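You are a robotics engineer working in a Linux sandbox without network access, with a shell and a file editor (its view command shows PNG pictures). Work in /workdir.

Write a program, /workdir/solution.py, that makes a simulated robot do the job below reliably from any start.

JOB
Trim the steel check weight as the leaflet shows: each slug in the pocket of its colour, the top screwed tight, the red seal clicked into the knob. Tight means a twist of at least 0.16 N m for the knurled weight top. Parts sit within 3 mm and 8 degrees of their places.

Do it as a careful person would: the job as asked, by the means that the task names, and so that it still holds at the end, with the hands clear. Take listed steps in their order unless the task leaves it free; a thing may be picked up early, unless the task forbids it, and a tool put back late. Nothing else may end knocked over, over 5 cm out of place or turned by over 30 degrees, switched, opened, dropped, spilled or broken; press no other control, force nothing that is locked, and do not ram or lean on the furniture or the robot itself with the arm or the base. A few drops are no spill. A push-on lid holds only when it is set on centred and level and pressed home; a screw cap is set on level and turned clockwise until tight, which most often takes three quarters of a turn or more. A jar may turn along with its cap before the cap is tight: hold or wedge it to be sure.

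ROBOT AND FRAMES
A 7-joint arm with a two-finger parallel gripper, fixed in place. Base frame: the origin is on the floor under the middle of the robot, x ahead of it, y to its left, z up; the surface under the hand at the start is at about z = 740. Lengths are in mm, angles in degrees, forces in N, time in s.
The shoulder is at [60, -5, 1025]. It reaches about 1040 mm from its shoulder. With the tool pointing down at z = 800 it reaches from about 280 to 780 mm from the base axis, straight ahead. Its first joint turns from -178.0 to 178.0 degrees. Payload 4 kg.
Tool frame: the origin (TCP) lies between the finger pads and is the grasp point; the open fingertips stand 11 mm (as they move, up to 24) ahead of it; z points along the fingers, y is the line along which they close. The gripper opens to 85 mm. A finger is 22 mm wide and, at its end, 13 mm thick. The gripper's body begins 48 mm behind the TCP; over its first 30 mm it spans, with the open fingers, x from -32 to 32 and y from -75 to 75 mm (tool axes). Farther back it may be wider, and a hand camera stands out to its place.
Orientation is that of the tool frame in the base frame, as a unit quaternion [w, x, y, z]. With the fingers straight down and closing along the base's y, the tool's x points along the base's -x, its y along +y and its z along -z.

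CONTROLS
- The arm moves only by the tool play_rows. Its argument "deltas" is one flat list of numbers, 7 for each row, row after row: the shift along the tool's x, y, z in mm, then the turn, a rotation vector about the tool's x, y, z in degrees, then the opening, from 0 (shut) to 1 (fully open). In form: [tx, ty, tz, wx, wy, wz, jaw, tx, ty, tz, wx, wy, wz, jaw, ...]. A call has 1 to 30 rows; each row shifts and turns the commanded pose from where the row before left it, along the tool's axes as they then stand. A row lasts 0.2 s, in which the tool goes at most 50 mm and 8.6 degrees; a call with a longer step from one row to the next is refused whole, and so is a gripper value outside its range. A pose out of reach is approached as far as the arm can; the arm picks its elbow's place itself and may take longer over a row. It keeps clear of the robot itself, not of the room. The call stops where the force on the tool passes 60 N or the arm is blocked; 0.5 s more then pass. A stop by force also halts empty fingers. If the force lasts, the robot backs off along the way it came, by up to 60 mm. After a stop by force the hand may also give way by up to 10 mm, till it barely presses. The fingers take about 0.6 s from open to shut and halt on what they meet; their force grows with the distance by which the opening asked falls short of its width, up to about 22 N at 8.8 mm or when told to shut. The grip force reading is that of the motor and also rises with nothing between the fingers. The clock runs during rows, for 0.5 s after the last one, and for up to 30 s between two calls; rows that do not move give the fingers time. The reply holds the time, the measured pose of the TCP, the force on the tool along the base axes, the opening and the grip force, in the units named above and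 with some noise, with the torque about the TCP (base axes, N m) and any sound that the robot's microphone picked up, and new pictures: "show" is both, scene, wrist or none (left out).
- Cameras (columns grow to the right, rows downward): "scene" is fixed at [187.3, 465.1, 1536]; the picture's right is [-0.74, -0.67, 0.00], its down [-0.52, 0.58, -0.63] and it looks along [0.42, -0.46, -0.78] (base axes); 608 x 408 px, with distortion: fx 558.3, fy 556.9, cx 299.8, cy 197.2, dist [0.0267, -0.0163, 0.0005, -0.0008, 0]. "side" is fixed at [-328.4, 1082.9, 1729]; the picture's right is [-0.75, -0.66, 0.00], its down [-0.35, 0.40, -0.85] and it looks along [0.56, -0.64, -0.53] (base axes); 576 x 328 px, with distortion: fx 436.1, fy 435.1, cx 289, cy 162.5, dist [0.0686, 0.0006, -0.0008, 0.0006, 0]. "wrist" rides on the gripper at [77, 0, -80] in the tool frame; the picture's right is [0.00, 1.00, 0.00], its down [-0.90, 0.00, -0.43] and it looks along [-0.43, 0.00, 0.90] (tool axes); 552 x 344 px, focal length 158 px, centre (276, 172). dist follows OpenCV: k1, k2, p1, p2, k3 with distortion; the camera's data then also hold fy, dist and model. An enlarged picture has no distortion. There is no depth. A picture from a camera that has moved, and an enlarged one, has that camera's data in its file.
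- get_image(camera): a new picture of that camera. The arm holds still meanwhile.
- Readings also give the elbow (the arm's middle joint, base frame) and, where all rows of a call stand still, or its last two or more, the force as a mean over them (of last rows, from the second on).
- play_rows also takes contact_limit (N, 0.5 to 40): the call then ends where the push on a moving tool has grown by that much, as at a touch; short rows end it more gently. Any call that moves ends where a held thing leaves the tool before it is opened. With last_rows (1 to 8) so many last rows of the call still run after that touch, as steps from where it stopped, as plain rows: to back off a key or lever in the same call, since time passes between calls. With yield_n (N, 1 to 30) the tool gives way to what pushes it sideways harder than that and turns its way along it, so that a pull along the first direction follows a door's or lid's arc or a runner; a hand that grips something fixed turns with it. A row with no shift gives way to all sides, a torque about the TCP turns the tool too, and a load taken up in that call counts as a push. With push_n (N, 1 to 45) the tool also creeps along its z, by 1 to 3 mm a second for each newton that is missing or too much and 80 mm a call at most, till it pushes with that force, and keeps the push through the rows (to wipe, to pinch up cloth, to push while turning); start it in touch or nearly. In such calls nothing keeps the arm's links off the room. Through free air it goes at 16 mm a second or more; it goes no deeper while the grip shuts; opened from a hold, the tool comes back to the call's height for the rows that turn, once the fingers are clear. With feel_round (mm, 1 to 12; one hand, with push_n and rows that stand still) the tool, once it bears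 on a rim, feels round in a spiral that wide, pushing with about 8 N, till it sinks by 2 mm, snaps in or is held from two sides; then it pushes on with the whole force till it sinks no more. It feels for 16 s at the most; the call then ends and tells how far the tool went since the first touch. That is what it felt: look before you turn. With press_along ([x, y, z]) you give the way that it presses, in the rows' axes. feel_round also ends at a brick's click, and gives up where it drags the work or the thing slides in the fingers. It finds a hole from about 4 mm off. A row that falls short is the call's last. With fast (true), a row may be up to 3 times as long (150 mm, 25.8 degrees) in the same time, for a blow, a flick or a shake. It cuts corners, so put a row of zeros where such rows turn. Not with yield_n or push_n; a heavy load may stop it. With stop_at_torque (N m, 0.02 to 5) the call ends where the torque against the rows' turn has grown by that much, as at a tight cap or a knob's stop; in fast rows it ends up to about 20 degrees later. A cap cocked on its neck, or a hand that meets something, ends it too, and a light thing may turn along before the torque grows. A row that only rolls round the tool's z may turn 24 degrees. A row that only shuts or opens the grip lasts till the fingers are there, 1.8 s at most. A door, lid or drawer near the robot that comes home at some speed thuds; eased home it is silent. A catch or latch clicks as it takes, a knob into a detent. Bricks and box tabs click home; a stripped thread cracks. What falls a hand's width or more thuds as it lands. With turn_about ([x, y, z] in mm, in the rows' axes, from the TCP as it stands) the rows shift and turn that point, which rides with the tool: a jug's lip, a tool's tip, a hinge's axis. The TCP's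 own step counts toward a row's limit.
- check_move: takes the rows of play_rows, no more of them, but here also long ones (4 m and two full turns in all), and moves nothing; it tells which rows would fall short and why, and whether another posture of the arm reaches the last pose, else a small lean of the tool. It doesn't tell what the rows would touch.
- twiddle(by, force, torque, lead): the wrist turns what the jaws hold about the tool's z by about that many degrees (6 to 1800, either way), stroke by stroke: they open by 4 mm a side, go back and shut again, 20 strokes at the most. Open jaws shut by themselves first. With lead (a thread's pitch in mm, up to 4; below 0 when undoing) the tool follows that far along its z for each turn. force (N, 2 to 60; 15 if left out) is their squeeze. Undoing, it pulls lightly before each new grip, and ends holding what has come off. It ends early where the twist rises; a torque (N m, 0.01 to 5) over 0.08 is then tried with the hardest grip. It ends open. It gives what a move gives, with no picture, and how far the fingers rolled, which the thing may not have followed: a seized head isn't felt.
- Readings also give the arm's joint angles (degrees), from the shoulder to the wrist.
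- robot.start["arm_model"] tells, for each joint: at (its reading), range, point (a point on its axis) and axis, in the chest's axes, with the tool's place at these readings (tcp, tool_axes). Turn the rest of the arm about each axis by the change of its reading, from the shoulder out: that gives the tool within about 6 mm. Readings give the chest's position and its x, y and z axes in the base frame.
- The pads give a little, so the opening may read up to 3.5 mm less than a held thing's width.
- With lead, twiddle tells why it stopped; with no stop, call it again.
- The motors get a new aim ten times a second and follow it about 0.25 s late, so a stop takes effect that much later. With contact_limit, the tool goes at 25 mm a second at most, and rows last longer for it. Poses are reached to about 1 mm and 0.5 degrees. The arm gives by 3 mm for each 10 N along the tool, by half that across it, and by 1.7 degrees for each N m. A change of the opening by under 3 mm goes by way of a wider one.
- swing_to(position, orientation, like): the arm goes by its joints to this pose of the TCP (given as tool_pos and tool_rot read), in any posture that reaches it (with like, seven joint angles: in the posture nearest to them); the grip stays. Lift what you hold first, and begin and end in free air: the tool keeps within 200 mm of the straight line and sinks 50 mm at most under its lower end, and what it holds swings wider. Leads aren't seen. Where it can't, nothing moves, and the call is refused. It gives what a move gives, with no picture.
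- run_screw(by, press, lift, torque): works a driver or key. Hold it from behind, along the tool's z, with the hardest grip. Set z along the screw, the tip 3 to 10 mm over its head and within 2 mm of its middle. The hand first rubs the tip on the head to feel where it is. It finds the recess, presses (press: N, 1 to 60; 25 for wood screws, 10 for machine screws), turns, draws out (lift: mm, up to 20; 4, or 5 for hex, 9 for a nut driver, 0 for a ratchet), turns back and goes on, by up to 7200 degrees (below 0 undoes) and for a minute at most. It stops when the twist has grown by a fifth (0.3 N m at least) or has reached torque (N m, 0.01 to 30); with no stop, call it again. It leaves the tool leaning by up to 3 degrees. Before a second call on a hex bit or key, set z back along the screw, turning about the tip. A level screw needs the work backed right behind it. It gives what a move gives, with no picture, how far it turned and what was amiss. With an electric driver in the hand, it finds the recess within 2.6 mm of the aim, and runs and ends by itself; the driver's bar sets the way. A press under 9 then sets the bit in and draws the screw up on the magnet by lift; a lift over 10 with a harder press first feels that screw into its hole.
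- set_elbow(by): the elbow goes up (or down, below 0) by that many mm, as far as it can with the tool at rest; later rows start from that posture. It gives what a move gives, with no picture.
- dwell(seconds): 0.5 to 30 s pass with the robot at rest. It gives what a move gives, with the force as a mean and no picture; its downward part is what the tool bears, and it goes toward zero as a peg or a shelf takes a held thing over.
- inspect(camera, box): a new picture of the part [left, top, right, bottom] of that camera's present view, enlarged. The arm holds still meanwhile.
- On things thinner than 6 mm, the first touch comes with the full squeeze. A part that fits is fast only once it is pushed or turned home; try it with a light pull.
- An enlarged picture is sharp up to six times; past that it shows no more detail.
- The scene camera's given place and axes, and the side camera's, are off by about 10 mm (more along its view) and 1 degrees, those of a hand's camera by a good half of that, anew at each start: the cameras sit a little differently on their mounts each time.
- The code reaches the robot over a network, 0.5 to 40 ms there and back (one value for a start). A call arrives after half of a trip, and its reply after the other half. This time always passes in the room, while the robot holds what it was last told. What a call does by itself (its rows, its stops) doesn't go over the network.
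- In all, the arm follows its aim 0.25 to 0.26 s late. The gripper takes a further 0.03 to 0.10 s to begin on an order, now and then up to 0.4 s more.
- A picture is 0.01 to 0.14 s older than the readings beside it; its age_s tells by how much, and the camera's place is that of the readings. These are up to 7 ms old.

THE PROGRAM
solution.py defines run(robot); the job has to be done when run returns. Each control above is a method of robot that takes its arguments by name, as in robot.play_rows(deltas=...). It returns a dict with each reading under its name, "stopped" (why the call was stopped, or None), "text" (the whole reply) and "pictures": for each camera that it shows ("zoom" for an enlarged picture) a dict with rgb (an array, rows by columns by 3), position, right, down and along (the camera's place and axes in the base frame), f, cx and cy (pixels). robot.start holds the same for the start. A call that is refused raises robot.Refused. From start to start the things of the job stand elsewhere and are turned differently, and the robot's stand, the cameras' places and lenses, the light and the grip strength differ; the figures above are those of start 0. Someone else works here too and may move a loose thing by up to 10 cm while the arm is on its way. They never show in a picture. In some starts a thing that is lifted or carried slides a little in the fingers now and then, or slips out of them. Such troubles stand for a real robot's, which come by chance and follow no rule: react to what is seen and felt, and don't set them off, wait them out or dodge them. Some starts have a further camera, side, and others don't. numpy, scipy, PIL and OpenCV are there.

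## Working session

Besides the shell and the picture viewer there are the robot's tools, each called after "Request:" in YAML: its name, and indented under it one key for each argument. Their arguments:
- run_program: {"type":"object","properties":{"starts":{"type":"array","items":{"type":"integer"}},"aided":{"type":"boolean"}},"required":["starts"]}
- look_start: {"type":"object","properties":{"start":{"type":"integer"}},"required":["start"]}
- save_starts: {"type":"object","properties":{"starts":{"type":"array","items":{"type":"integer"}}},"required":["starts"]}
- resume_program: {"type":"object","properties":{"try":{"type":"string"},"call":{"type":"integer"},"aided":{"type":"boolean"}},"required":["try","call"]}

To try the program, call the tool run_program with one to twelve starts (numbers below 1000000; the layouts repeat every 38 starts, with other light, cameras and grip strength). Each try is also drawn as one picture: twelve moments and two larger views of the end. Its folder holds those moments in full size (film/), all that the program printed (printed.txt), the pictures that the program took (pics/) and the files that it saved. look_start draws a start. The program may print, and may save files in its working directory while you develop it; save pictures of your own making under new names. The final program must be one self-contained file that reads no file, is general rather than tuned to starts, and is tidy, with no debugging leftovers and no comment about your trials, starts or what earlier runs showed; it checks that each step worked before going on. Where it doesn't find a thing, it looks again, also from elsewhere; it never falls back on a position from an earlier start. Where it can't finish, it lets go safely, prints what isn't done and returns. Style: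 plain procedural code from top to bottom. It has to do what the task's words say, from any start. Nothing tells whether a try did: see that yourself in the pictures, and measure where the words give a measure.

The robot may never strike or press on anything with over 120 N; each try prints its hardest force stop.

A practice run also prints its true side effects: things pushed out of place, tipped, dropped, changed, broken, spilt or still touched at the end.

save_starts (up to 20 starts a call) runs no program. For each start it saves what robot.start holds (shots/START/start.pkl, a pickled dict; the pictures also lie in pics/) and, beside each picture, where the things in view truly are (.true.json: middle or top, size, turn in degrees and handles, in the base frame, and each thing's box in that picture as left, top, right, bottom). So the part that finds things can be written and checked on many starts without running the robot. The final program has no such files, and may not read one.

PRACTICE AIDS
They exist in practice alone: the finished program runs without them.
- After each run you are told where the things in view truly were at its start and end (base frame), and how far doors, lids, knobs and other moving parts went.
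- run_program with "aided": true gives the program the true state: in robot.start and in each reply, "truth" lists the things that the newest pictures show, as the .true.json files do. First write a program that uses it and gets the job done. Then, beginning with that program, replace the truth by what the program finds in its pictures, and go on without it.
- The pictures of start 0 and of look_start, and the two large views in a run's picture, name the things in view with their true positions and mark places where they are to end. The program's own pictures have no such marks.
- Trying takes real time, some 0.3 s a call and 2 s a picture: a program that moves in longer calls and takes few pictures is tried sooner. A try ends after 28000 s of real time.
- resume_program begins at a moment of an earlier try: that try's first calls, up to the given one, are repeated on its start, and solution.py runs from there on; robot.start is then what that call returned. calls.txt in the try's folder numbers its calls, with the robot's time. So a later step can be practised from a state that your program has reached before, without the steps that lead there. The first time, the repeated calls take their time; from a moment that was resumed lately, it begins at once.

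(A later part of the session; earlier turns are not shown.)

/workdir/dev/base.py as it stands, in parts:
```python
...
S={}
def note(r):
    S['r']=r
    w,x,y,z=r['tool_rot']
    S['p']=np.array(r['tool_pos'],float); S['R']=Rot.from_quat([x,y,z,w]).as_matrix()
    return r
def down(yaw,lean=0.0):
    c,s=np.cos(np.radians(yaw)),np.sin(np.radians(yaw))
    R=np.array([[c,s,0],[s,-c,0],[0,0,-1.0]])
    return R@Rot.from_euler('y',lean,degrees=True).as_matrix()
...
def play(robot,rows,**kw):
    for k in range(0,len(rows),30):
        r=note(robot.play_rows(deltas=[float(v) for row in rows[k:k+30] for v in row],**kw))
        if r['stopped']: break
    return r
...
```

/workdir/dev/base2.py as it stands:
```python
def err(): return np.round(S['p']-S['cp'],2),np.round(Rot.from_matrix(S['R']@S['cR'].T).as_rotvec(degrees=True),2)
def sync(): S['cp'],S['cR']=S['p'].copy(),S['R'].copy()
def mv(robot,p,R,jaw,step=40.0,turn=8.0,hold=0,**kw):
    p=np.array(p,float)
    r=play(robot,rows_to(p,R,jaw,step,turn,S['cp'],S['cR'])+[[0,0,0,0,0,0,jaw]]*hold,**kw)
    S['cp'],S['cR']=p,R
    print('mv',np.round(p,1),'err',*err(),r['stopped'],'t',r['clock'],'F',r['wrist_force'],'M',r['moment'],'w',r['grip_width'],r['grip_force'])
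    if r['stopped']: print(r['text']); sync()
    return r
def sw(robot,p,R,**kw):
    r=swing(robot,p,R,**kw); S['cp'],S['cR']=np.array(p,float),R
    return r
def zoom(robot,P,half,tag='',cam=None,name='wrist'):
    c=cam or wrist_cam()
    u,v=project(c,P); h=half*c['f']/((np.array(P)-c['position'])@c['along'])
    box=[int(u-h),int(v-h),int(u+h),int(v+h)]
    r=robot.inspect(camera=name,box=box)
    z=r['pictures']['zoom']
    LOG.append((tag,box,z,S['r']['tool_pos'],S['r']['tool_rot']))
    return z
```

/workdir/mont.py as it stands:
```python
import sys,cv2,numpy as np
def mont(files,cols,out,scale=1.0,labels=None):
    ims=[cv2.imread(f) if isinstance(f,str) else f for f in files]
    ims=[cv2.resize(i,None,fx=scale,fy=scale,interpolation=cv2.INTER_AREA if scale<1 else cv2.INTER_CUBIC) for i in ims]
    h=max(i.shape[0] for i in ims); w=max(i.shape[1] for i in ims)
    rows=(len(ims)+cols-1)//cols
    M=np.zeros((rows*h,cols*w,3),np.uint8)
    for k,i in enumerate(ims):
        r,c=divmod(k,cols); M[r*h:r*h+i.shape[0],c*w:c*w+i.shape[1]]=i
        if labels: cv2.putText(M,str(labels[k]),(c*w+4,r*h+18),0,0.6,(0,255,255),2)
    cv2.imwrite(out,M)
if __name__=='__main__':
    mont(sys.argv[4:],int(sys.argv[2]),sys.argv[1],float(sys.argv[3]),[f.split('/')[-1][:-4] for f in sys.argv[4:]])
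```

View /workdir/v/a.png

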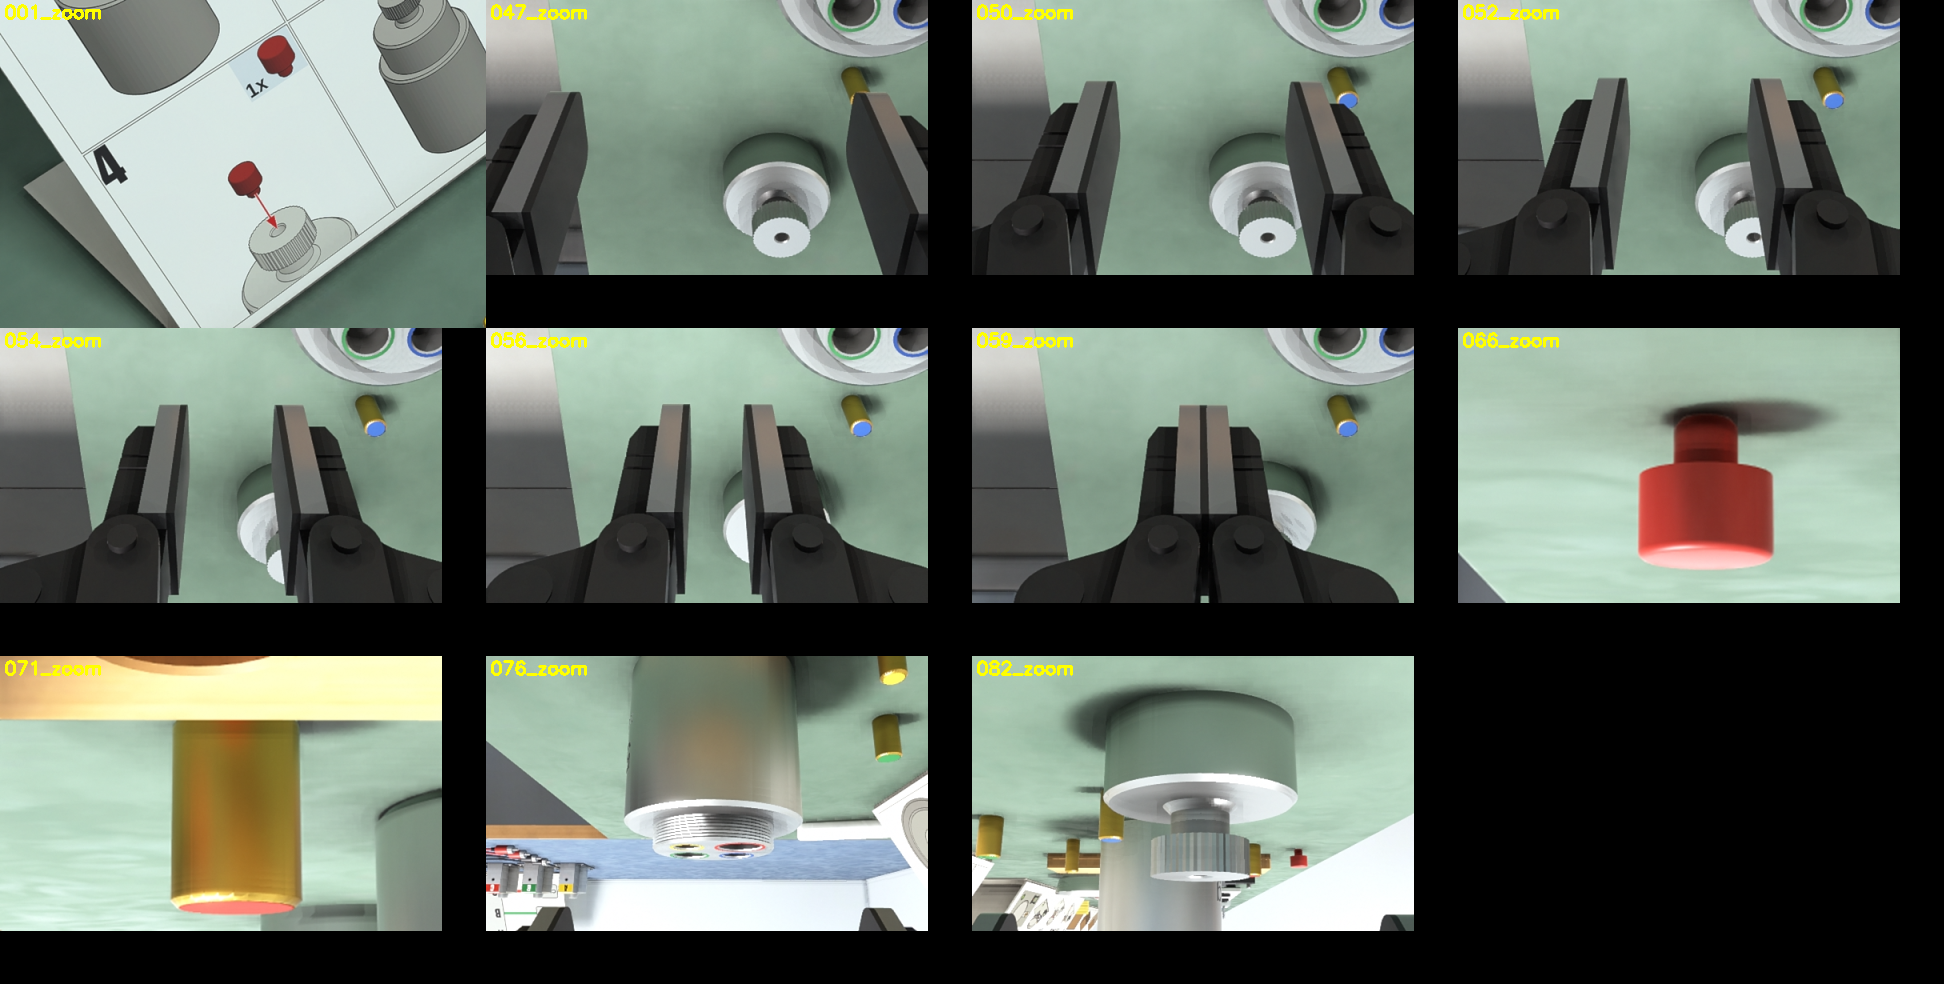

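```bash
cd /workdir; cat > dev/e3.py <<'E'
def run(robot):
    note(robot.start); sync()
    R=down(90)
    sw(robot,np.array([585,140,930.]),R)
    rng=np.random.default_rng(0)
    out=[]
    def go(tag,rows,**kw):
        # rows in base frame
        for d in rows: S['cp']=S['cp']+d
        r=play(robot,[[*(R.T@np.array(d,float)),0,0,0,1.0] for d in rows],**kw)
        out.append((tag,S['cp'].copy(),S['p']-S['cp'],r['joint angles'],r['clock']))
    Z=np.array([0,0,1.]); X=np.array([1.,0,0])
    for k in range(8): go('tiny .1',[X*0.1*(-1)**k])
    for k in range(8): go('tiny .02',[X*0.02])
    for k in range(8): go('1mm',[X*(-1)**k])
    for k in range(8): go('1mm same',[-Z])
    for k in range(8): go('10x1',[Z*(-1)**k]*10)
    for k in range(8): go('1x10',[Z*10*(-1)**k])
    for k in range(8): go('1x40',[Z*40*(-1)**k])
    for k in range(8): go('40+1',[Z*40*(-1)**k,Z*(-1)**k])
    for k in range(8): go('10x4',[Z*4*(-1)**k]*10)
    for k in range(8): go('cl 10x2',[Z*2*(-1)**k]*10,contact_limit=5)
    for k in range(8): go('yield 10x2',[Z*2*(-1)**k]*10,yield_n=5)
    pickle.dump(out,open('log.pkl','wb'))
E
cat dev/base.py dev/base2.py dev/e3.py > solution.py
```

```text
(no output)
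```

Request:
run_program:
  starts: [0]

```text
start 0: the program ran to its end; ended at 134 s after 89 calls; force stops 0; side effects: none; picture: runs/005_start0/film.png
truly, at the start (base frame, mm): red tipped slug middle [510.0, 212.0, 754.0], turned 158.0 degrees; blue tipped slug middle [606.0, 30.0, 754.0], turned 55.0 degrees; green tipped slug middle [699.0, 99.0, 754.0], turned -95.0 degrees; yellow tipped slug middle [663.0, 187.0, 754.0], turned 7.0 degrees; knurled weight top middle [559.0, -54.0, 768.0], turned -49.0 degrees; red seal middle [461.0, 236.0, 748.0], turned 119.0 degrees; check weight body middle [585.0, 140.0, 788.0], turned -90.0 degrees
truly, at the end (base frame, mm): red tipped slug middle [510.0, 212.0, 754.0], turned 158.0 degrees; blue tipped slug middle [606.0, 30.0, 754.0], turned 55.0 degrees; green tipped slug middle [699.0, 99.0, 754.0], turned -95.0 degrees; yellow tipped slug middle [663.0, 187.0, 754.0], turned 7.0 degrees; knurled weight top middle [559.0, -54.0, 768.0], turned -49.0 degrees; red seal middle [461.0, 236.0, 748.0], turned 119.0 degrees; check weight body middle [585.0, 140.0, 788.0], turned -90.0 degrees; slug holder middle [595.0, 290.0, 747.0], turned -90.0 degrees; check weight leaflet middle [870.0, 97.0, 873.0], turned -91.0 degrees; round pan middle [690.0, 495.0, 753.0], turned 0.0 degrees; pan carrier middle [525.0, 505.0, 748.0], turned -85.0 degrees; power bank middle [775.0, -200.0, 748.0], turned -78.0 degrees
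swing [585. 140. 930.] err [-0.3  0.1  0. ] None [-6.4, 43.4, -41.4, 74.8, 28.7, 72.1, 54.1]
```

```bash
cd /workdir; python3 - <<'E'
import pickle,glob,numpy as np
o=pickle.load(open(sorted(glob.glob('runs/*/log.pkl'))[-1],'rb'))
last=None
for t,cp,e,q,c in o:
    if t!=last: print(); print(t,end=': ')
    last=t
    print('(%.1f %.1f %.1f)'%tuple(e),end=' ')
E
```

```text
tiny .1: (-0.4 0.1 0.1) (-0.4 -0.1 1.1) (0.3 -0.9 1.2) (-0.5 -0.8 1.1) (-0.6 0.8 0.9) (-0.5 0.8 0.8) (0.1 -0.2 -0.4) (0.1 -0.1 -0.3) 
tiny .02: (0.1 -0.2 -0.3) (0.2 -0.1 -0.3) (0.0 -0.1 -0.3) (0.1 -0.1 -0.3) (0.0 -0.1 -0.3) (-0.0 -0.1 -0.3) (0.1 -0.1 -0.3) (-0.1 -0.2 -0.3) 
1mm: (0.5 -0.1 -0.1) (0.6 -0.8 -0.4) (0.3 -0.3 -0.1) (0.6 -0.7 -0.1) (-0.3 -0.6 0.1) (0.0 0.0 0.0) (0.6 -0.2 0.2) (0.3 -0.2 -0.1) 
1mm same: (-0.8 -0.8 0.1) (0.2 -0.1 -0.7) (-0.9 -0.9 -0.9) (-0.9 -0.8 0.3) (0.0 0.2 0.1) (-0.7 -0.4 -0.5) (-0.5 -0.6 0.0) (-0.6 -0.9 0.0) 
10x1: (-0.9 0.2 0.9) (-0.2 0.2 0.5) (-0.5 0.2 -0.1) (0.1 -0.3 -0.7) (-0.1 0.3 0.7) (-0.3 0.1 -0.2) (-1.3 -0.9 0.4) (-0.3 -0.7 1.7) 
1x10: (0.4 -0.4 0.8) (0.8 -0.1 1.5) (0.0 -0.1 0.4) (-0.9 -1.2 -0.2) (-1.0 -1.5 0.1) (0.1 -0.8 0.5) (0.4 -0.6 1.7) (0.2 -0.3 0.1) 
1x40: (0.2 -0.6 1.3) (-0.4 -0.5 -0.8) (1.5 -1.8 -0.3) (1.4 -3.0 -0.2) (-0.8 1.3 1.0) (-0.3 -0.1 1.4) (-1.0 0.6 -0.5) (-0.5 2.1 1.4) 
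40+1: (0.8 1.5 -0.1) (-0.8 -0.1 0.6) (1.7 0.9 1.7) (1.1 0.4 -0.9) (0.1 -0.8 -1.1) (0.8 -0.3 -0.5) (1.0 -0.5 -0.7) (0.2 -1.5 -1.2) 
10x4: (-0.8 1.1 0.3) (-1.7 0.0 0.0) (-0.3 -0.1 -0.2) (0.6 0.5 1.3) (0.2 -0.4 0.6) (0.1 0.1 -1.2) (-1.0 -0.2 -0.5) (-0.6 0.6 0.7) 
cl 10x2: (-0.2 0.9 0.1) (-0.4 0.2 0.2) (-1.4 1.4 0.6) (-0.8 1.5 -0.6) (0.4 -0.5 -0.4) (0.0 -1.1 0.9) (-0.7 0.2 -0.1) (1.0 -0.8 -0.5) 
yield 10x2: (0.6 -0.5 -0.2) (0.8 0.1 -0.6) (0.8 -0.5 -0.3) (-0.1 -0.7 0.1) (0.6 -0.6 0.6) (0.9 -0.5 -0.1) (0.8 -0.5 0.1) (0.8 -0.3 -0.7) 
```

```bash
cd /workdir; cat > t.py <<'E'
import json,pickle,glob,numpy as np
np.set_printoptions(suppress=True,linewidth=200)
for i in range(38):
    s=pickle.load(open(f'shots/{i}/start.pkl','rb'))
    th={}
    for f in glob.glob(f'shots/{i}/pics/*.true.json'):
        for t in json.load(open(f))['things']: th.setdefault(t['name'],t)
    c=s['pictures']['scene']
    aim=c['position']+c['along']*(760-c['position'][2])/c['along'][2]
    parts=[t for n,t in th.items() if 'tipped' in n or 'seal' in n or 'weight top' in n]
    P=np.array([t['centre'][:2] for t in parts])
    b=th.get('check weight body')
    o=f"{i:2d} aim {aim[:2].round()} dist {np.linalg.norm(aim-c['position']):.0f} f {c['f']:.0f} {c['rgb'].shape[:2]} el {np.degrees(np.arcsin(-c['along'][2])):.0f} n={len(parts)} maxr {np.linalg.norm(P,axis=1).max():.0f} minr {np.linalg.norm(P,axis=1).min():.0f} tilt {[t['tilt'] for t in parts if t['tilt']]}"
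    if b: 
        d=np.linalg.norm(P-b['centre'][:2],axis=1)
        o+=f" aim-body {np.linalg.norm(aim[:2]-b['centre'][:2]):.0f} parts {d.min():.0f}..{d.max():.0f}"
    D=np.linalg.norm(P[:,None]-P[None],axis=2)+np.eye(len(P))*999
    print(o,'pair',D.min().round())
E
python3 t.py
```

```text
 0 aim [606.   3.] dist 995 f 558 (408, 608) el 51 n=6 maxr 706 minr 518 tilt [] aim-body 138 parts 91..196 pair 55.0
 1 aim [583. 410.] dist 1137 f 558 (408, 608) el 30 n=6 maxr 702 minr 482 tilt [] aim-body 270 parts 85..164 pair 70.0
 2 aim [604.  13.] dist 1059 f 558 (408, 608) el 38 n=6 maxr 873 minr 612 tilt [] aim-body 195 parts 97..238 pair 94.0
 3 aim [690. 131.] dist 1017 f 558 (408, 608) el 56 n=6 maxr 914 minr 556 tilt [] pair 50.0
 4 aim [692. -63.] dist 1167 f 558 (408, 608) el 33 n=6 maxr 745 minr 509 tilt [] aim-body 230 parts 79..237 pair 57.0
 5 aim [193. 566.] dist 1491 f 558 (408, 608) el 30 n=6 maxr 756 minr 498 tilt [] aim-body 253 parts 95..187 pair 54.0
 6 aim [560. 215.] dist 1035 f 558 (408, 608) el 49 n=6 maxr 664 minr 475 tilt [] aim-body 128 parts 71..271 pair 76.0
 7 aim [484. 191.] dist 1006 f 558 (408, 608) el 51 n=6 maxr 696 minr 504 tilt [] aim-body 53 parts 75..239 pair 97.0
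 8 aim [624. -60.] dist 1097 f 558 (408, 608) el 35 n=6 maxr 771 minr 509 tilt [] aim-body 253 parts 92..201 pair 87.0
 9 aim [ 729. -192.] dist 1125 f 558 (408, 608) el 32 n=6 maxr 706 minr 449 tilt [] aim-body 248 parts 88..280 pair 60.0
10 aim [567.  21.] dist 1368 f 558 (408, 608) el 45 n=6 maxr 747 minr 505 tilt [] aim-body 121 parts 105..274 pair 63.0
11 aim [502. 228.] dist 1024 f 516 (408, 608) el 46 n=6 maxr 677 minr 534 tilt [] pair 52.0
12 aim [570. 387.] dist 1108 f 558 (408, 608) el 32 n=6 maxr 749 minr 521 tilt [] aim-body 197 parts 108..247 pair 45.0
13 aim [628.  71.] dist 1025 f 518 (408, 608) el 45 n=6 maxr 781 minr 527 tilt [] aim-body 69 parts 116..299 pair 48.0
14 aim [720. 318.] dist 1114 f 558 (408, 608) el 34 n=6 maxr 748 minr 542 tilt [] pair 51.0
15 aim [ 149. -712.] dist 1072 f 558 (408, 608) el 39 n=6 maxr 700 minr 414 tilt [] aim-body 115 parts 91..241 pair 75.0
16 aim [438. 445.] dist 1056 f 558 (408, 608) el 42 n=6 maxr 805 minr 577 tilt [] aim-body 185 parts 76..154 pair 64.0
17 aim [339. 527.] dist 1093 f 555 (408, 608) el 38 n=6 maxr 671 minr 433 tilt [] pair 102.0
18 aim [746.  86.] dist 1072 f 558 (408, 608) el 47 n=6 maxr 826 minr 573 tilt [] pair 52.0
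19 aim [ 28. 614.] dist 1057 f 558 (408, 608) el 38 n=6 maxr 660 minr 447 tilt [] aim-body 198 parts 86..264 pair 74.0
20 aim [510. 102.] dist 1012 f 537 (408, 608) el 56 n=6 maxr 794 minr 440 tilt [] aim-body 91 parts 84..260 pair 41.0
21 aim [586. 222.] dist 1000 f 518 (408, 608) el 43 n=6 maxr 743 minr 648 tilt [] aim-body 132 parts 94..264 pair 93.0
22 aim [421. 399.] dist 1033 f 449 (408, 608) el 54 n=6 maxr 777 minr 518 tilt [] pair 44.0
23 aim [562. 263.] dist 1014 f 554 (408, 608) el 42 n=6 maxr 723 minr 484 tilt [] aim-body 126 parts 91..246 pair 39.0
24 aim [631. 317.] dist 1109 f 558 (408, 608) el 33 n=6 maxr 580 minr 449 tilt [] aim-body 201 parts 85..270 pair 51.0
25 aim [285. 464.] dist 1018 f 558 (408, 608) el 54 n=6 maxr 689 minr 486 tilt [90] pair 44.0
26 aim [645. -43.] dist 992 f 558 (408, 608) el 46 n=6 maxr 690 minr 495 tilt [] aim-body 193 parts 69..267 pair 89.0
27 aim [600. -23.] dist 1016 f 558 (408, 608) el 40 n=6 maxr 681 minr 529 tilt [] pair 53.0
28 aim [609.  47.] dist 1076 f 558 (408, 608) el 45 n=6 maxr 774 minr 522 tilt [] aim-body 146 parts 81..238 pair 88.0
29 aim [-117. -696.] dist 1093 f 558 (408, 608) el 34 n=6 maxr 834 minr 598 tilt [] pair 92.0
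30 aim [725. -25.] dist 1050 f 558 (408, 608) el 40 n=6 maxr 838 minr 630 tilt [] aim-body 215 parts 101..187 pair 52.0
31 aim [493. 436.] dist 1124 f 558 (408, 608) el 34 n=6 maxr 857 minr 537 tilt [] aim-body 231 parts 119..250 pair 57.0
32 aim [875. 358.] dist 1230 f 558 (408, 608) el 27 n=6 maxr 752 minr 549 tilt [] pair 51.0
33 aim [267. 467.] dist 1025 f 558 (408, 608) el 51 n=6 maxr 681 minr 511 tilt [] aim-body 95 parts 90..181 pair 64.0
34 aim [625. -88.] dist 1039 f 558 (408, 608) el 44 n=6 maxr 784 minr 540 tilt [] aim-body 178 parts 106..182 pair 87.0
35 aim [443. 378.] dist 1040 f 558 (408, 608) el 44 n=6 maxr 659 minr 435 tilt [] pair 38.0
36 aim [  39. -644.] dist 1028 f 496 (408, 608) el 33 n=6 maxr 759 minr 522 tilt [] aim-body 152 parts 101..264 pair 68.0
37 aim [ 375. -504.] dist 1014 f 541 (408, 608) el 33 n=6 maxr 694 minr 470 tilt [] pair 52.0
```

```bash
cd /workdir; cat > dev/vis.py <<'E'
import numpy as np, cv2, json, pickle, glob
def load(png):
    c=json.load(open(png[:-4]+'.json'))
    c={k:(np.array(v) if isinstance(v,list) else v) for k,v in c.items()}
    c['rgb']=cv2.imread(png)[...,::-1].copy()
    return c
def project(cam,P):
    d=np.asarray(P,float)-cam['position']
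    z=np.maximum(d@cam['along'],1e-3)
    x,y=d@cam['right']/z,d@cam['down']/z
    if cam.get('dist') is not None:
        k1,k2,p1,p2,k3=cam['dist']; r2=np.minimum(x*x+y*y,2)
        g=1+r2*(k1+r2*(k2+r2*k3))
        x,y=x*g+2*p1*x*y+p2*(r2+2*x*x),y*g+p1*(r2+2*y*y)+2*p2*x*y
    return np.stack([cam['cx']+cam['f']*x,cam['cy']+cam.get('fy',cam['f'])*y],-1)
def sample(pic,P):
    uv=project(pic,P).astype(np.float32)
    return cv2.remap(pic['rgb'].astype(np.float32),uv[...,0],uv[...,1],cv2.INTER_LINEAR,borderValue=0)
def grid(c,half,res):
    a=np.arange(-half,half+res/2,res)
    X,Y=np.meshgrid(a,-a)
    return np.stack([X+c[0],Y+c[1],X*0+c[2]],-1)
def tints(rgb):
    r,g,b=np.moveaxis(rgb,-1,0); s=rgb.max(-1)+25
    return dict(red=(r-np.maximum(g,b))/s,green=(g-np.maximum(r,b))/s,blue=(b-np.maximum(r,g))/s,yellow=(np.minimum(r,g)-b)/s)
def bgr(a): return np.clip(a,0,255).astype(np.uint8)[...,::-1].copy()
E
python3 - <<'E'
import sys; sys.path.insert(0,'/workdir/dev'); sys.path.insert(0,'/workdir')
from vis import *
from mont import mont
ims=[]
for n in ('005','007','010'):
    p=load(f'/workdir/runs/003_start0/pics/{n}_zoom.png')
    ims.append(bgr(sample(p,grid([585,140,836],40,0.16))))
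mont(ims,3,'/workdir/v/a.png')
E
```

```text
(no output)
```

View /workdir/v/a.png

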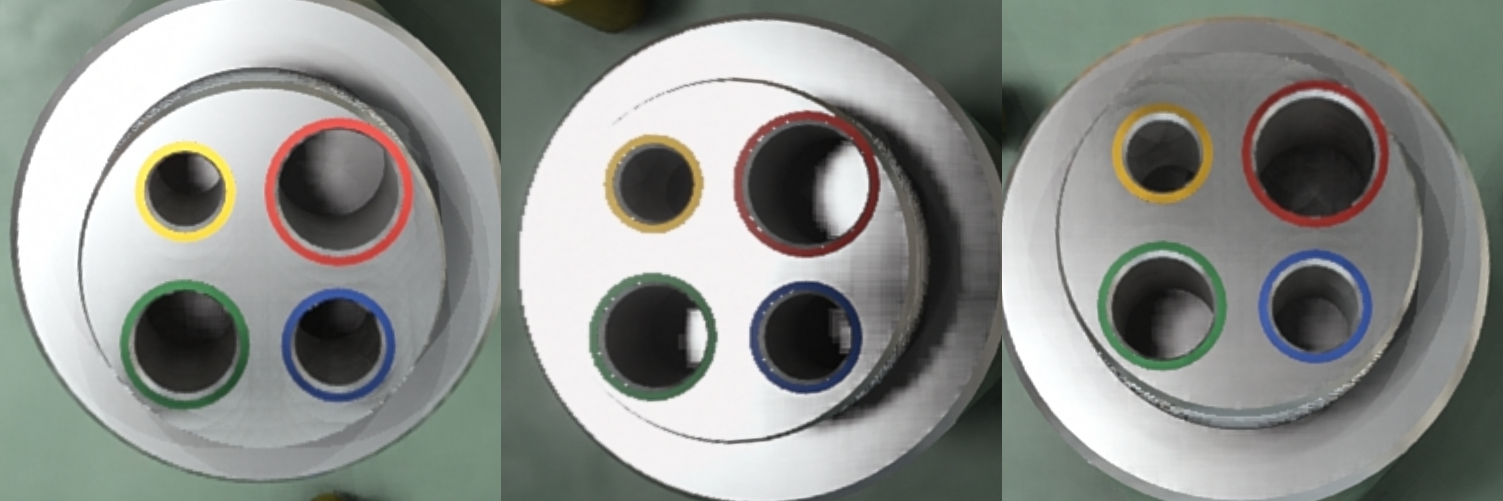

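```bash
cd /workdir; cat > t.py <<'E'
import sys; sys.path.insert(0,'dev')
from vis import *
from scipy.spatial.transform import Rotation as Rot
np.set_printoptions(suppress=True,linewidth=200,precision=3)
RAD=dict(red=9.5,green=8,blue=6.5,yellow=5.5)
def ringk(r,res,w=0.8):
    n=int((r+w)/res)+2; a=np.arange(-n,n+1)*res
    k=np.clip(1-np.abs(np.hypot(*np.meshgrid(a,a))-r)/w,0,1).astype(np.float32); return k/k.sum()
def find_body(pic,c,half,res=1.0):
    G=grid(c,half,res); t=tints(sample(pic,G))
    sc=1
    for k,r in RAD.items():
        m=cv2.filter2D(t[k],-1,ringk(r+1.7,res)-0.5*ringk(r+4.7,res)-0.5*ringk(r-1.8,res))
        sc=sc*np.maximum(cv2.dilate(m,(ringk(17,res,1.2)>0).astype(np.uint8)),1e-4)
    sc=sc**.25
    i=np.unravel_index(sc.argmax(),sc.shape); s=sc[i]
    sc[np.linalg.norm(G-G[i],axis=-1)<45]=0
    return G[i],s,sc.max()
for i in range(38):
    s=pickle.load(open(f'shots/{i}/start.pkl','rb'))
    th={}
    for f in glob.glob(f'shots/{i}/pics/*.true.json'):
        for t in json.load(open(f))['things']: th.setdefault(t['name'],t)
    c=s['pictures']['scene']
    aim=c['position']+c['along']*(836-c['position'][2])/c['along'][2]
    p,a,b=find_body(c,aim,450)
    w=s['pictures']['wrist']; q=s['tool_rot']; R=Rot.from_quat([*q[1:],q[0]]).as_matrix()
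    print(i,p[:2].round(),th.get('check weight body',{}).get('centre'),round(a,3),round(b,3),R.T@(w['position']-s['tool_pos']),R.T@w['along'])
E
python3 t.py
```

```text
Traceback (most recent call last):
  File "/workdir/t.py", line 26, in <module>
    p,a,b=find_body(c,aim,450)
          ~~~~~~~~~^^^^^^^^^^^
  File "/workdir/t.py", line 13, in find_body
    m=cv2.filter2D(t[k],-1,ringk(r+1.7,res)-0.5*ringk(r+4.7,res)-0.5*ringk(r-1.8,res))
                           ~~~~~~~~~~~~~~~~^~~~~~~~~~~~~~~~~~~~~
ValueError: operands could not be broadcast together with shapes (29,29) (35,35) 
```

```bash
cd /workdir; sed -i 's|n=int((r+w)/res)+2;|n=int(20/res);|' t.py; python3 t.py
```

```text
0 [574. 132.] [585.0, 140.0, 788.0] 0.08 0.074 [ 76.9   0.7 -79.6] [-0.429 -0.002  0.903]
1 [471. -44.] [585.0, 140.0, 788.0] 0.075 0.063 [ 77.1   0.4 -79.6] [-0.431  0.     0.902]
2 [718. 180.] [685.0, 190.0, 788.0] 0.081 0.076 [ 77.5     0.659 -79.299] [-0.43  -0.001  0.903]
3 [640.  94.] None 0.084 0.068 [ 77.1  -0.3 -79.6] [-0.429  0.     0.903]
4 [575. 300.] [585.0, 140.0, 788.0] 0.077 0.066 [ 77.4   0.3 -79.6] [-0.431  0.     0.902]
5 [634. 314.] [410.0, 435.0, 788.0] 0.049 0.035 [ 77.3  -0.4 -79.9] [-0.429 -0.     0.903]
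6 [592. 110.] [585.0, 90.0, 788.0] 0.065 0.06 [ 76.5  -0.5 -79.8] [-0.43  -0.001  0.903]
7 [525. 170.] [527.0, 159.0, 788.0] 0.076 0.063 [ 77.8  -0.3 -79.9] [-0.432  0.     0.902]
8 [425. 264.] [585.0, 190.0, 788.0] 0.096 0.091 [ 77.3  -0.1 -79.7] [-0.431  0.     0.902]
9 [ 301. -255.] [513.0, -314.0, 788.0] 0.071 0.06 [ 76.5   0.1 -79.6] [-0.431 -0.     0.902]
10 [591. 395.] [585.0, 140.0, 788.0] 0.065 0.051 [ 76.8   0.2 -79.6] [-0.431 -0.001  0.902]
11 [612. 101.] None 0.066 0.065 [ 77.3   0.5 -80. ] [-0.43   0.001  0.903]
12 [579. -34.] [585.0, 190.0, 788.0] 0.077 0.068 [ 77.041   0.259 -79.754] [-0.429 -0.     0.903]
13 [510. 229.] [635.0, 140.0, 788.0] 0.07 0.065 [ 76.7   0.2 -80. ] [-0.429 -0.001  0.903]
14 [587. -97.] None 0.09 0.08 [ 77.3   0.2 -79.8] [-0.431 -0.001  0.902]
15 [ 175. -319.] [159.0, -597.0, 788.0] 0.08 0.056 [ 77.5  -0.5 -79.8] [-0.43   0.001  0.903]
16 [101. 595.] [315.0, 583.0, 788.0] 0.082 0.077 [ 76.8   0.4 -79.9] [-0.431 -0.     0.902]
17 [455. 306.] None 0.093 0.087 [ 77.    0.7 -79.7] [-0.431 -0.001  0.902]
18 [661. 167.] None 0.071 0.062 [ 76.7  -0.6 -79.8] [-0.43  -0.001  0.903]
19 [221. 546.] [210.0, 535.0, 788.0] 0.09 0.081 [ 76.6   0.  -79.2] [-0.431  0.001  0.902]
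20 [548. 203.] [535.0, 190.0, 788.0] 0.076 0.072 [ 77.7  -0.2 -79.7] [-0.43  -0.001  0.903]
21 [605.  98.] [585.0, 90.0, 788.0] 0.083 0.059 [ 76.5   0.4 -79.5] [-0.43  -0.     0.903]
22 [166. 705.] None 0.071 0.043 [ 77.04    0.4   -79.954] [-0.429  0.     0.903]
23 [432. 292.] [535.0, 140.0, 788.0] 0.074 0.068 [ 77.5  -0.3 -79.8] [-0.431  0.001  0.902]
24 [ 444. -104.] [535.0, 140.0, 788.0] 0.072 0.06 [ 76.5   0.4 -79.9] [-0.432 -0.001  0.902]
25 [346. 493.] None 0.078 0.059 [ 77.3   0.3 -79.7] [-0.43   0.     0.903]
26 [574. 163.] [585.0, 140.0, 788.0] 0.082 0.07 [ 77.2  -0.5 -79.7] [-0.43  -0.001  0.902]
27 [545. 146.] None 0.088 0.082 [ 76.5   0.1 -79.7] [-0.43   0.     0.903]
28 [553. 443.] [635.0, 190.0, 788.0] 0.086 0.064 [ 77.2   0.2 -79.8] [-0.431  0.001  0.902]
29 [ 131. -690.] None 0.077 0.072 [ 76.7  -0.3 -79.8] [-0.431 -0.001  0.902]
30 [635. 298.] [735.0, 190.0, 788.0] 0.086 0.081 [ 76.8   0.1 -79.7] [-0.432 -0.     0.902]
31 [ 94. 564.] [315.0, 583.0, 788.0] 0.079 0.065 [ 76.9   0.4 -79.9] [-0.43  -0.002  0.903]
32 [443.  79.] None 0.078 0.066 [ 77.1  -0.1 -79.7] [-0.43   0.     0.903]
33 [338. 424.] [360.0, 485.0, 788.0] 0.063 0.062 [ 77.6   0.2 -79.5] [-0.43  -0.     0.903]
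34 [535. 235.] [635.0, 90.0, 788.0] 0.084 0.06 [ 76.5  -0.4 -79.9] [-0.43   0.     0.902]
35 [528. 232.] None 0.069 0.069 [ 77.1   0.5 -79.8] [-0.429 -0.001  0.903]
36 [ 492. -524.] [190.0, -635.0, 788.0] 0.085 0.062 [ 76.9  -0.3 -79.8] [-0.431 -0.001  0.902]
37 [ 458. -120.] None 0.088 0.078 [ 77.4   0.  -79.7] [-0.432  0.001  0.902]
```

```bash
cd /workdir; cat > t.py <<'E'
import sys; sys.path.insert(0,'dev')
from vis import *
np.set_printoptions(suppress=True,linewidth=200,precision=3)
RAD=dict(red=9.5,green=8,blue=6.5,yellow=5.5)
def shift(m,dx,dy): return cv2.warpAffine(m,np.array([[1,0,-dx],[0,1,-dy]]),m.shape[::-1])
def ringk(r,res,w=0.8):
    n=int(20/res); a=np.arange(-n,n+1)*res
    return (np.abs(np.hypot(*np.meshgrid(a,a))-r)<w).astype(np.uint8)
def find_body(pic,c,half,res=1.0):
    G=grid(c,half,res); t=tints(sample(pic,G))
    sc=1
    for k,r in RAD.items():
        m=t[k]; out=[]
        for a in np.arange(12)*np.pi/6:
            u=np.array([np.cos(a),np.sin(a)])/res
            out.append(shift(m,*(u*(r+1.7)))-np.maximum(shift(m,*(u*(r+4.7))),shift(m,*(u*(r-1.8)))))
        m=np.sort(out,axis=0)[2:7].mean(0)
        sc=sc*np.maximum(cv2.dilate(m,ringk(17,res,1.2)),1e-4)
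    sc=sc**.25
    i=np.unravel_index(sc.argmax(),sc.shape); s=sc[i]
    sc[np.linalg.norm(G-G[i],axis=-1)<45]=0
    return G[i],s,sc.max()
for i in range(38):
    s=pickle.load(open(f'shots/{i}/start.pkl','rb'))
    th={}
    for f in glob.glob(f'shots/{i}/pics/*.true.json'):
        for t in json.load(open(f))['things']: th.setdefault(t['name'],t)
    c=s['pictures']['scene']
    aim=c['position']+c['along']*(836-c['position'][2])/c['along'][2]
    p,a,b=find_body(c,aim,450)
    print(i,p[:2].round(),th.get('check weight body',{}).get('centre',[0,0])[:2],round(a,3),round(b,3),end=' | ')
E
time python3 t.py
```

```text
0 [573. 133.] [585.0, 140.0] 0.008 0.002 | 1 [525. 164.] [585.0, 140.0] 0.002 0.002 | 2 [718. 180.] [685.0, 190.0] 0.02 0.005 | 3 [641.  93.] [0, 0] 0.016 0.008 | 4 [575. 317.] [585.0, 140.0] 0.003 0.002 | 5 [668. 122.] [410.0, 435.0] 0.002 0.002 | 6 [592. 109.] [585.0, 90.0] 0.005 0.003 | 7 [525. 169.] [527.0, 159.0] 0.017 0.005 | 8 [588. 190.] [585.0, 190.0] 0.013 0.007 | 9 [ 506. -212.] [513.0, -314.0] 0.002 0.002 | 10 [102. 381.] [585.0, 140.0] 0.002 0.002 | 11 [547. 143.] [0, 0] 0.008 0.003 | 12 [502. 211.] [585.0, 190.0] 0.003 0.002 | 13 [156.  66.] [635.0, 140.0] 0.003 0.003 | 14 [513. 134.] [0, 0] 0.003 0.002 | 15 [ 329. -254.] [159.0, -597.0] 0.003 0.002 | 16 [-69. 309.] [315.0, 583.0] 0.003 0.002 | 17 [456. 305.] [0, 0] 0.025 0.004 | 18 [660. 167.] [0, 0] 0.007 0.003 | 19 [222. 545.] [210.0, 535.0] 0.022 0.006 | 20 [548. 203.] [535.0, 190.0] 0.017 0.004 | 21 [606.  97.] [585.0, 90.0] 0.011 0.003 | 22 [ 37. 397.] [0, 0] 0.003 0.003 | 23 [495.  28.] [535.0, 140.0] 0.004 0.004 | 24 [398. 198.] [535.0, 140.0] 0.002 0.002 | 25 [347. 494.] [0, 0] 0.007 0.005 | 26 [571. 166.] [585.0, 140.0] 0.004 0.003 | 27 [544. 146.] [0, 0] 0.018 0.005 | 28 [517. 399.]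 [635.0, 190.0] 0.012 0.005 | 29 [ 339. -554.] [0, 0] 0.006 0.004 | 30 [742. 196.] [735.0, 190.0] 0.014 0.008 | 31 [ 51. 659.] [315.0, 583.0] 0.004 0.003 | 32 [929.  27.] [0, 0] 0.004 0.004 | 33 [354. 501.] [360.0, 485.0] 0.012 0.005 | 34 [612.  60.] [635.0, 90.0] 0.004 0.004 | 35 [531. 230.] [0, 0] 0.005 0.005 | 36 [ 405. -499.] [190.0, -635.0] 0.004 0.003 | 37 [ 467. -293.] [0, 0] 0.019 0.004 | 
real	1m16.892s
user	1m28.983s
sys	0m9.765s
```

```bash
cd /workdir; cat > dev/e4.py <<'E'
def run(robot):
    note(robot.start); sync()
    c=robot.start['pictures']['scene']
    aim=c['position']+c['along']*(760-c['position'][2])/c['along'][2]
    b=np.degrees(np.arctan2(aim[1],aim[0]))
    p=np.array([520*np.cos(np.radians(b)),520*np.sin(np.radians(b)),1080])
    try:
        sw(robot,p,down(b,15),like=[b,20,0,80,0,70,0])
    except robot.Refused as e:
        print('refused',e); return
    robot.dwell(seconds=0.5)
    out=[robot.get_image(camera='wrist')]
    for j in range(3):
        for i in range(3):
            out.append(robot.inspect(camera='wrist',box=[184*i,int(114.67*j),184*i+184,int(114.67*j)+115]))
    u,v=project(c,p+[0,0,60])
    pickle.dump((robot.start['truth'],out),open('log.pkl','wb'))
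E
cat dev/base.py dev/base2.py dev/e4.py > solution.py; python3 -c "
import sys; sys.path.insert(0,'dev')
from base import *
print(down(0,15))"
```

```text
[[ 0.96592583  0.          0.25881905]
 [ 0.         -1.          0.        ]
 [ 0.25881905  0.         -0.96592583]]
```

Request:
run_program:
  starts: [3,6,9,13,25,29,32,36]
  aided: true

```text
start 3: the program ran to its end; ended at 9 s after 12 calls; force stops 0; side effects: none; picture: runs/006_start3/film.png
truly, at the start (base frame, mm): red tipped slug middle [724.0, 43.0, 754.0], turned 155.0 degrees; blue tipped slug middle [867.0, 288.0, 754.0], turned -78.0 degrees; green tipped slug middle [552.0, 68.0, 754.0], turned 150.0 degrees; yellow tipped slug middle [690.0, 172.0, 754.0], turned -66.0 degrees; knurled weight top middle [675.0, -50.0, 768.0], turned -50.0 degrees; red seal middle [766.0, 70.0, 748.0], turned -46.0 degrees; pan carrier middle [575.0, 455.0, 748.0], turned -85.0 degrees
truly, at the end (base frame, mm): red tipped slug middle [724.0, 43.0, 754.0], turned 155.0 degrees; blue tipped slug middle [867.0, 288.0, 754.0], turned -78.0 degrees; green tipped slug middle [552.0, 68.0, 754.0], turned 150.0 degrees; yellow tipped slug middle [690.0, 172.0, 754.0], turned -66.0 degrees; knurled weight top middle [675.0, -50.0, 768.0], turned -50.0 degrees; red seal middle [766.0, 70.0, 748.0], turned -46.0 degrees; check weight body middle [635.0, 90.0, 788.0], turned -90.0 degrees; slug holder middle [645.0, 240.0, 747.0], turned -90.0 degrees
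swing [ 510.8   97.3 1080. ] err [0.59 0.25 0.2 ] None [5.0, 10.5, -8.7, 90.5, 2.3, 64.3, -3.4]

start 6: the program ran to its end; ended at 10 s after 12 calls; force stops 0; side effects: none; picture: runs/006_start6/film.png
truly, at the start (base frame, mm): red tipped slug middle [460.0, 117.0, 754.0], turned 161.0 degrees; blue tipped slug middle [564.0, 178.0, 754.0], turned 67.0 degrees; green tipped slug middle [512.0, 351.0, 754.0], turned -63.0 degrees; yellow tipped slug middle [640.0, 177.0, 754.0], turned 34.0 degrees; knurled weight top middle [564.0, -28.0, 768.0], turned 117.0 degrees; red seal middle [655.0, 81.0, 748.0], turned -77.0 degrees; slug holder middle [595.0, 240.0, 747.0], turned -90.0 degrees; check weight body middle [585.0, 90.0, 788.0], turned -90.0 degrees; pan carrier middle [525.0, 455.0, 748.0], turned -85.0 degrees; round pan middle [690.0, 445.0, 753.0], turned 0.0 degrees
truly, at the end (base frame, mm): red tipped slug middle [460.0, 117.0, 754.0], turned 161.0 degrees; blue tipped slug middle [564.0, 178.0, 754.0], turned 67.0 degrees; green tipped slug middle [512.0, 351.0, 754.0], turned -63.0 degrees; yellow tipped slug middle [640.0, 177.0, 754.0], turned 34.0 degrees; knurled weight top middle [564.0, -28.0, 768.0], turned 117.0 degrees; red seal middle [655.0, 81.0, 748.0], turned -77.0 degrees; check weight body middle [585.0, 90.0, 788.0], turned -90.0 degrees; slug holder middle [595.0, 240.0, 747.0], turned -90.0 degrees; pan carrier middle [525.0, 455.0, 748.0], turned -85.0 degrees
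swing [ 485.3  186.7 1080. ] err [-0.13  0.5   0.4 ] None [17.9, 10.7, -7.8, 90.2, 3.0, 64.2, -5.3]

start 9: the program ran to its end; ended at 9 s after 12 calls; force stops 0; side effects: none; picture: runs/006_start9/film.png
truly, at the start (base frame, mm): red tipped slug middle [361.0, -267.0, 754.0], turned 134.0 degrees; blue tipped slug middle [698.0, -104.0, 754.0], turned 118.0 degrees; green tipped slug middle [591.0, -355.0, 754.0], turned -13.0 degrees; yellow tipped slug middle [378.0, -325.0, 754.0], turned 104.0 degrees; knurled weight top middle [425.0, -414.0, 768.0], turned -103.0 degrees; red seal middle [526.0, -197.0, 748.0], turned -161.0 degrees; pan carrier middle [728.0, -14.0, 748.0], turned -130.0 degrees; slug holder middle [626.0, -215.0, 747.0], turned -135.0 degrees; check weight body middle [513.0, -314.0, 788.0], turned -135.0 degrees
truly, at the end (base frame, mm): red tipped slug middle [361.0, -267.0, 754.0], turned 134.0 degrees; blue tipped slug middle [698.0, -104.0, 754.0], turned 118.0 degrees; green tipped slug middle [591.0, -355.0, 754.0], turned -13.0 degrees; yellow tipped slug middle [378.0, -325.0, 754.0], turned 104.0 degrees; knurled weight top middle [425.0, -414.0, 768.0], turned -103.0 degrees; red seal middle [526.0, -197.0, 748.0], turned -161.0 degrees; check weight body middle [513.0, -314.0, 788.0], turned -135.0 degrees; slug holder middle [626.0, -215.0, 747.0], turned -135.0 degrees; pan carrier middle [728.0, -14.0, 748.0], turned -130.0 degrees
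swing [ 502.9 -132.3 1080. ] err [-0.18 -0.17  0.2 ] None [-24.7, 10.4, -8.9, 90.8, 1.1, 63.9, 1.1]

start 13: the program ran to its end; ended at 9 s after 12 calls; force stops 0; side effects: none; picture: runs/006_start13/film.png
truly, at the start (base frame, mm): red tipped slug middle [493.0, 201.0, 754.0], turned 175.0 degrees; blue tipped slug middle [542.0, 209.0, 754.0], turned -20.0 degrees; green tipped slug middle [746.0, 230.0, 754.0], turned -122.0 degrees; yellow tipped slug middle [504.0, 154.0, 754.0], turned 53.0 degrees; knurled weight top middle [623.0, -50.0, 768.0], turned -163.0 degrees; red seal middle [500.0, 407.0, 748.0], turned 152.0 degrees; check weight body middle [635.0, 140.0, 788.0], turned -90.0 degrees
truly, at the end (base frame, mm): red tipped slug middle [493.0, 201.0, 754.0], turned 175.0 degrees; blue tipped slug middle [542.0, 209.0, 754.0], turned -20.0 degrees; green tipped slug middle [746.0, 230.0, 754.0], turned -122.0 degrees; yellow tipped slug middle [504.0, 154.0, 754.0], turned 53.0 degrees; knurled weight top middle [623.0, -50.0, 768.0], turned -163.0 degrees; red seal middle [500.0, 407.0, 748.0], turned 152.0 degrees; check weight body middle [635.0, 140.0, 788.0], turned -90.0 degrees; slug holder middle [645.0, 290.0, 747.0], turned -90.0 degrees
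swing [ 516.7   58.3 1080. ] err [-0.42  0.05 -0.2 ] None [2.5, 10.0, -5.7, 91.2, 1.3, 63.8, -2.0]

start 25: the program ran to its end; ended at 10 s after 12 calls; force stops 0; side effects: none; picture: runs/006_start25/film.png
truly, at the start (base frame, mm): red tipped slug middle [339.0, 579.0, 754.0], turned 83.0 degrees; blue tipped slug middle [258.0, 433.0, 747.0], turned -95.0 degrees; green tipped slug middle [282.0, 396.0, 754.0], turned 9.0 degrees; yellow tipped slug middle [496.0, 478.0, 754.0], turned 27.0 degrees; knurled weight top middle [513.0, 397.0, 768.0], turned -27.0 degrees; red seal middle [118.0, 595.0, 748.0], turned 168.0 degrees
truly, at the end (base frame, mm): red tipped slug middle [339.0, 579.0, 754.0], turned 83.0 degrees; blue tipped slug middle [258.0, 433.0, 747.0], turned -95.0 degrees; green tipped slug middle [282.0, 396.0, 754.0], turned 9.0 degrees; yellow tipped slug middle [496.0, 478.0, 754.0], turned 27.0 degrees; knurled weight top middle [513.0, 397.0, 768.0], turned -27.0 degrees; red seal middle [118.0, 595.0, 748.0], turned 168.0 degrees; check weight body middle [360.0, 485.0, 788.0], turned 0.0 degrees; slug holder middle [212.0, 484.0, 747.0], turned -9.0 degrees; check weight leaflet middle [391.0, 757.0, 873.0], turned -4.0 degrees; pan carrier middle [-5.0, 425.0, 748.0], turned 5.0 degrees; round pan middle [5.0, 590.0, 753.0], turned 90.0 degrees
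swing [ 272.3  443.  1080. ] err [ 0.19  0.   -0.2 ] None [61.9, 14.3, -4.3, 85.6, 3.1, 65.5, -8.4]

start 29: the program ran to its end; ended at 6 s after 12 calls; force stops 0; side effects: none; picture: runs/006_start29/film.png
truly, at the start (base frame, mm): red tipped slug middle [143.0, -581.0, 754.0], turned 114.0 degrees; blue tipped slug middle [-86.0, -687.0, 754.0], turned -138.0 degrees; green tipped slug middle [237.0, -554.0, 754.0], turned 39.0 degrees; yellow tipped slug middle [117.0, -826.0, 754.0], turned 162.0 degrees; knurled weight top middle [0.0, -653.0, 768.0], turned 174.0 degrees; red seal middle [223.0, -707.0, 748.0], turned -123.0 degrees; red plug middle [-370.0, -315.0, 747.0], turned 0.0 degrees
truly, at the end (base frame, mm): red tipped slug middle [143.0, -581.0, 754.0], turned 114.0 degrees; blue tipped slug middle [-86.0, -687.0, 754.0], turned -138.0 degrees; green tipped slug middle [237.0, -554.0, 754.0], turned 39.0 degrees; yellow tipped slug middle [117.0, -826.0, 754.0], turned 162.0 degrees; knurled weight top middle [0.0, -653.0, 768.0], turned 174.0 degrees; red seal middle [223.0, -707.0, 748.0], turned -123.0 degrees; check weight body middle [140.0, -685.0, 788.0], turned 180.0 degrees
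swing [ -85.9 -512.8 1080. ] err [ 0.34 -0.05  0.3 ] None [-105.5, 19.7, 2.5, 77.9, -3.3, 67.7, 9.2]

start 32: the program ran to its end; ended at 8 s after 12 calls; force stops 0; side effects: none; picture: runs/006_start32/film.png
truly, at the start (base frame, mm): red tipped slug middle [699.0, 278.0, 754.0], turned 9.0 degrees; blue tipped slug middle [737.0, 68.0, 754.0], turned -180.0 degrees; green tipped slug middle [581.0, 150.0, 754.0], turned 72.0 degrees; yellow tipped slug middle [583.0, 94.0, 754.0], turned -66.0 degrees; knurled weight top middle [592.0, 17.0, 768.0], turned -18.0 degrees; red seal middle [531.0, 139.0, 748.0], turned 38.0 degrees
truly, at the end (base frame, mm): red tipped slug middle [699.0, 278.0, 754.0], turned 9.0 degrees; blue tipped slug middle [737.0, 68.0, 754.0], turned -180.0 degrees; green tipped slug middle [581.0, 150.0, 754.0], turned 72.0 degrees; yellow tipped slug middle [583.0, 94.0, 754.0], turned -66.0 degrees; knurled weight top middle [592.0, 17.0, 768.0], turned -18.0 degrees; red seal middle [531.0, 139.0, 748.0], turned 38.0 degrees; check weight body middle [685.0, 190.0, 788.0], turned -90.0 degrees; slug holder middle [695.0, 340.0, 747.0], turned -90.0 degrees
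swing [ 481.2  197.2 1080. ] err [-0.07 -0.17  0.  ] None [18.5, 10.8, -8.7, 90.2, 3.3, 64.2, -5.5]

start 36: the program ran to its end; ended at 7 s after 12 calls; force stops 0; side effects: none; picture: runs/006_start36/film.png
truly, at the start (base frame, mm): red tipped slug middle [109.0, -574.0, 754.0], turned 64.0 degrees; blue tipped slug middle [448.0, -580.0, 754.0], turned -84.0 degrees; green tipped slug middle [277.0, -581.0, 754.0], turned -117.0 degrees; yellow tipped slug middle [123.0, -507.0, 754.0], turned -75.0 degrees; knurled weight top middle [38.0, -672.0, 768.0], turned 48.0 degrees; red seal middle [158.0, -742.0, 748.0], turned -76.0 degrees; check weight body middle [190.0, -635.0, 788.0], turned 180.0 degrees
truly, at the end (base frame, mm): red tipped slug middle [109.0, -574.0, 754.0], turned 64.0 degrees; blue tipped slug middle [448.0, -580.0, 754.0], turned -84.0 degrees; green tipped slug middle [277.0, -581.0, 754.0], turned -117.0 degrees; yellow tipped slug middle [123.0, -507.0, 754.0], turned -75.0 degrees; knurled weight top middle [38.0, -672.0, 768.0], turned 48.0 degrees; red seal middle [158.0, -742.0, 748.0], turned -76.0 degrees; check weight body middle [190.0, -635.0, 788.0], turned 180.0 degrees
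swing [  31.1 -519.1 1080. ] err [-0.05 -0.03 -0.4 ] None [-93.5, 17.9, 1.5, 80.7, -2.8, 66.6, 8.9]
```

```bash
cd /workdir; cat >> dev/vis.py <<'E'
def stitch(tiles,zoom=3):
    t=tiles[0]; W,H=552*zoom,344*zoom
    big={k:t[k] for k in ('position','right','down','along')}
    big.update(f=157.7*zoom,cx=276.*zoom,cy=172.*zoom,rgb=np.zeros((H,W,3),np.uint8))
    for t in tiles:
        s=big['f']/t['f']
        M=np.array([[s,0,big['cx']-s*t['cx']],[0,s,big['cy']-s*t['cy']]])
        cv2.warpAffine(t['rgb'],M,(W,H),dst=big['rgb'],flags=cv2.INTER_LINEAR,borderMode=cv2.BORDER_TRANSPARENT)
    return big
E
python3 - <<'E'
import sys; sys.path.insert(0,'/workdir/dev'); sys.path.insert(0,'/workdir')
from vis import *
from mont import mont
ims=[]
for n in (3,6,25,32):
    tr,o=pickle.load(open(f'/workdir/runs/006_start{n}/log.pkl','rb'))
    if n==3: print([(r['pictures']['zoom']['f'],r['pictures']['zoom']['cx'],r['pictures']['zoom']['cy'],r['pictures']['zoom']['rgb'].shape) for r in o[1:]])
    b=stitch([r['pictures']['zoom'] for r in o[1:]])
    ims.append(bgr(b['rgb'][:800,200:1450]))
mont(ims,2,'/workdir/v/a.png',0.8)
E
```

```text
[(471.7, 825.6, 514.5, (344, 552, 3)), (471.7, 276.0, 514.5, (344, 552, 3)), (471.7, -273.6, 514.5, (344, 552, 3)), (471.7, 825.6, 173.5, (344, 552, 3)), (471.7, 276.0, 173.5, (344, 552, 3)), (471.7, -273.6, 173.5, (344, 552, 3)), (471.7, 825.6, -170.5, (344, 552, 3)), (471.7, 276.0, -170.5, (344, 552, 3)), (471.7, -273.6, -170.5, (344, 552, 3))]
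```

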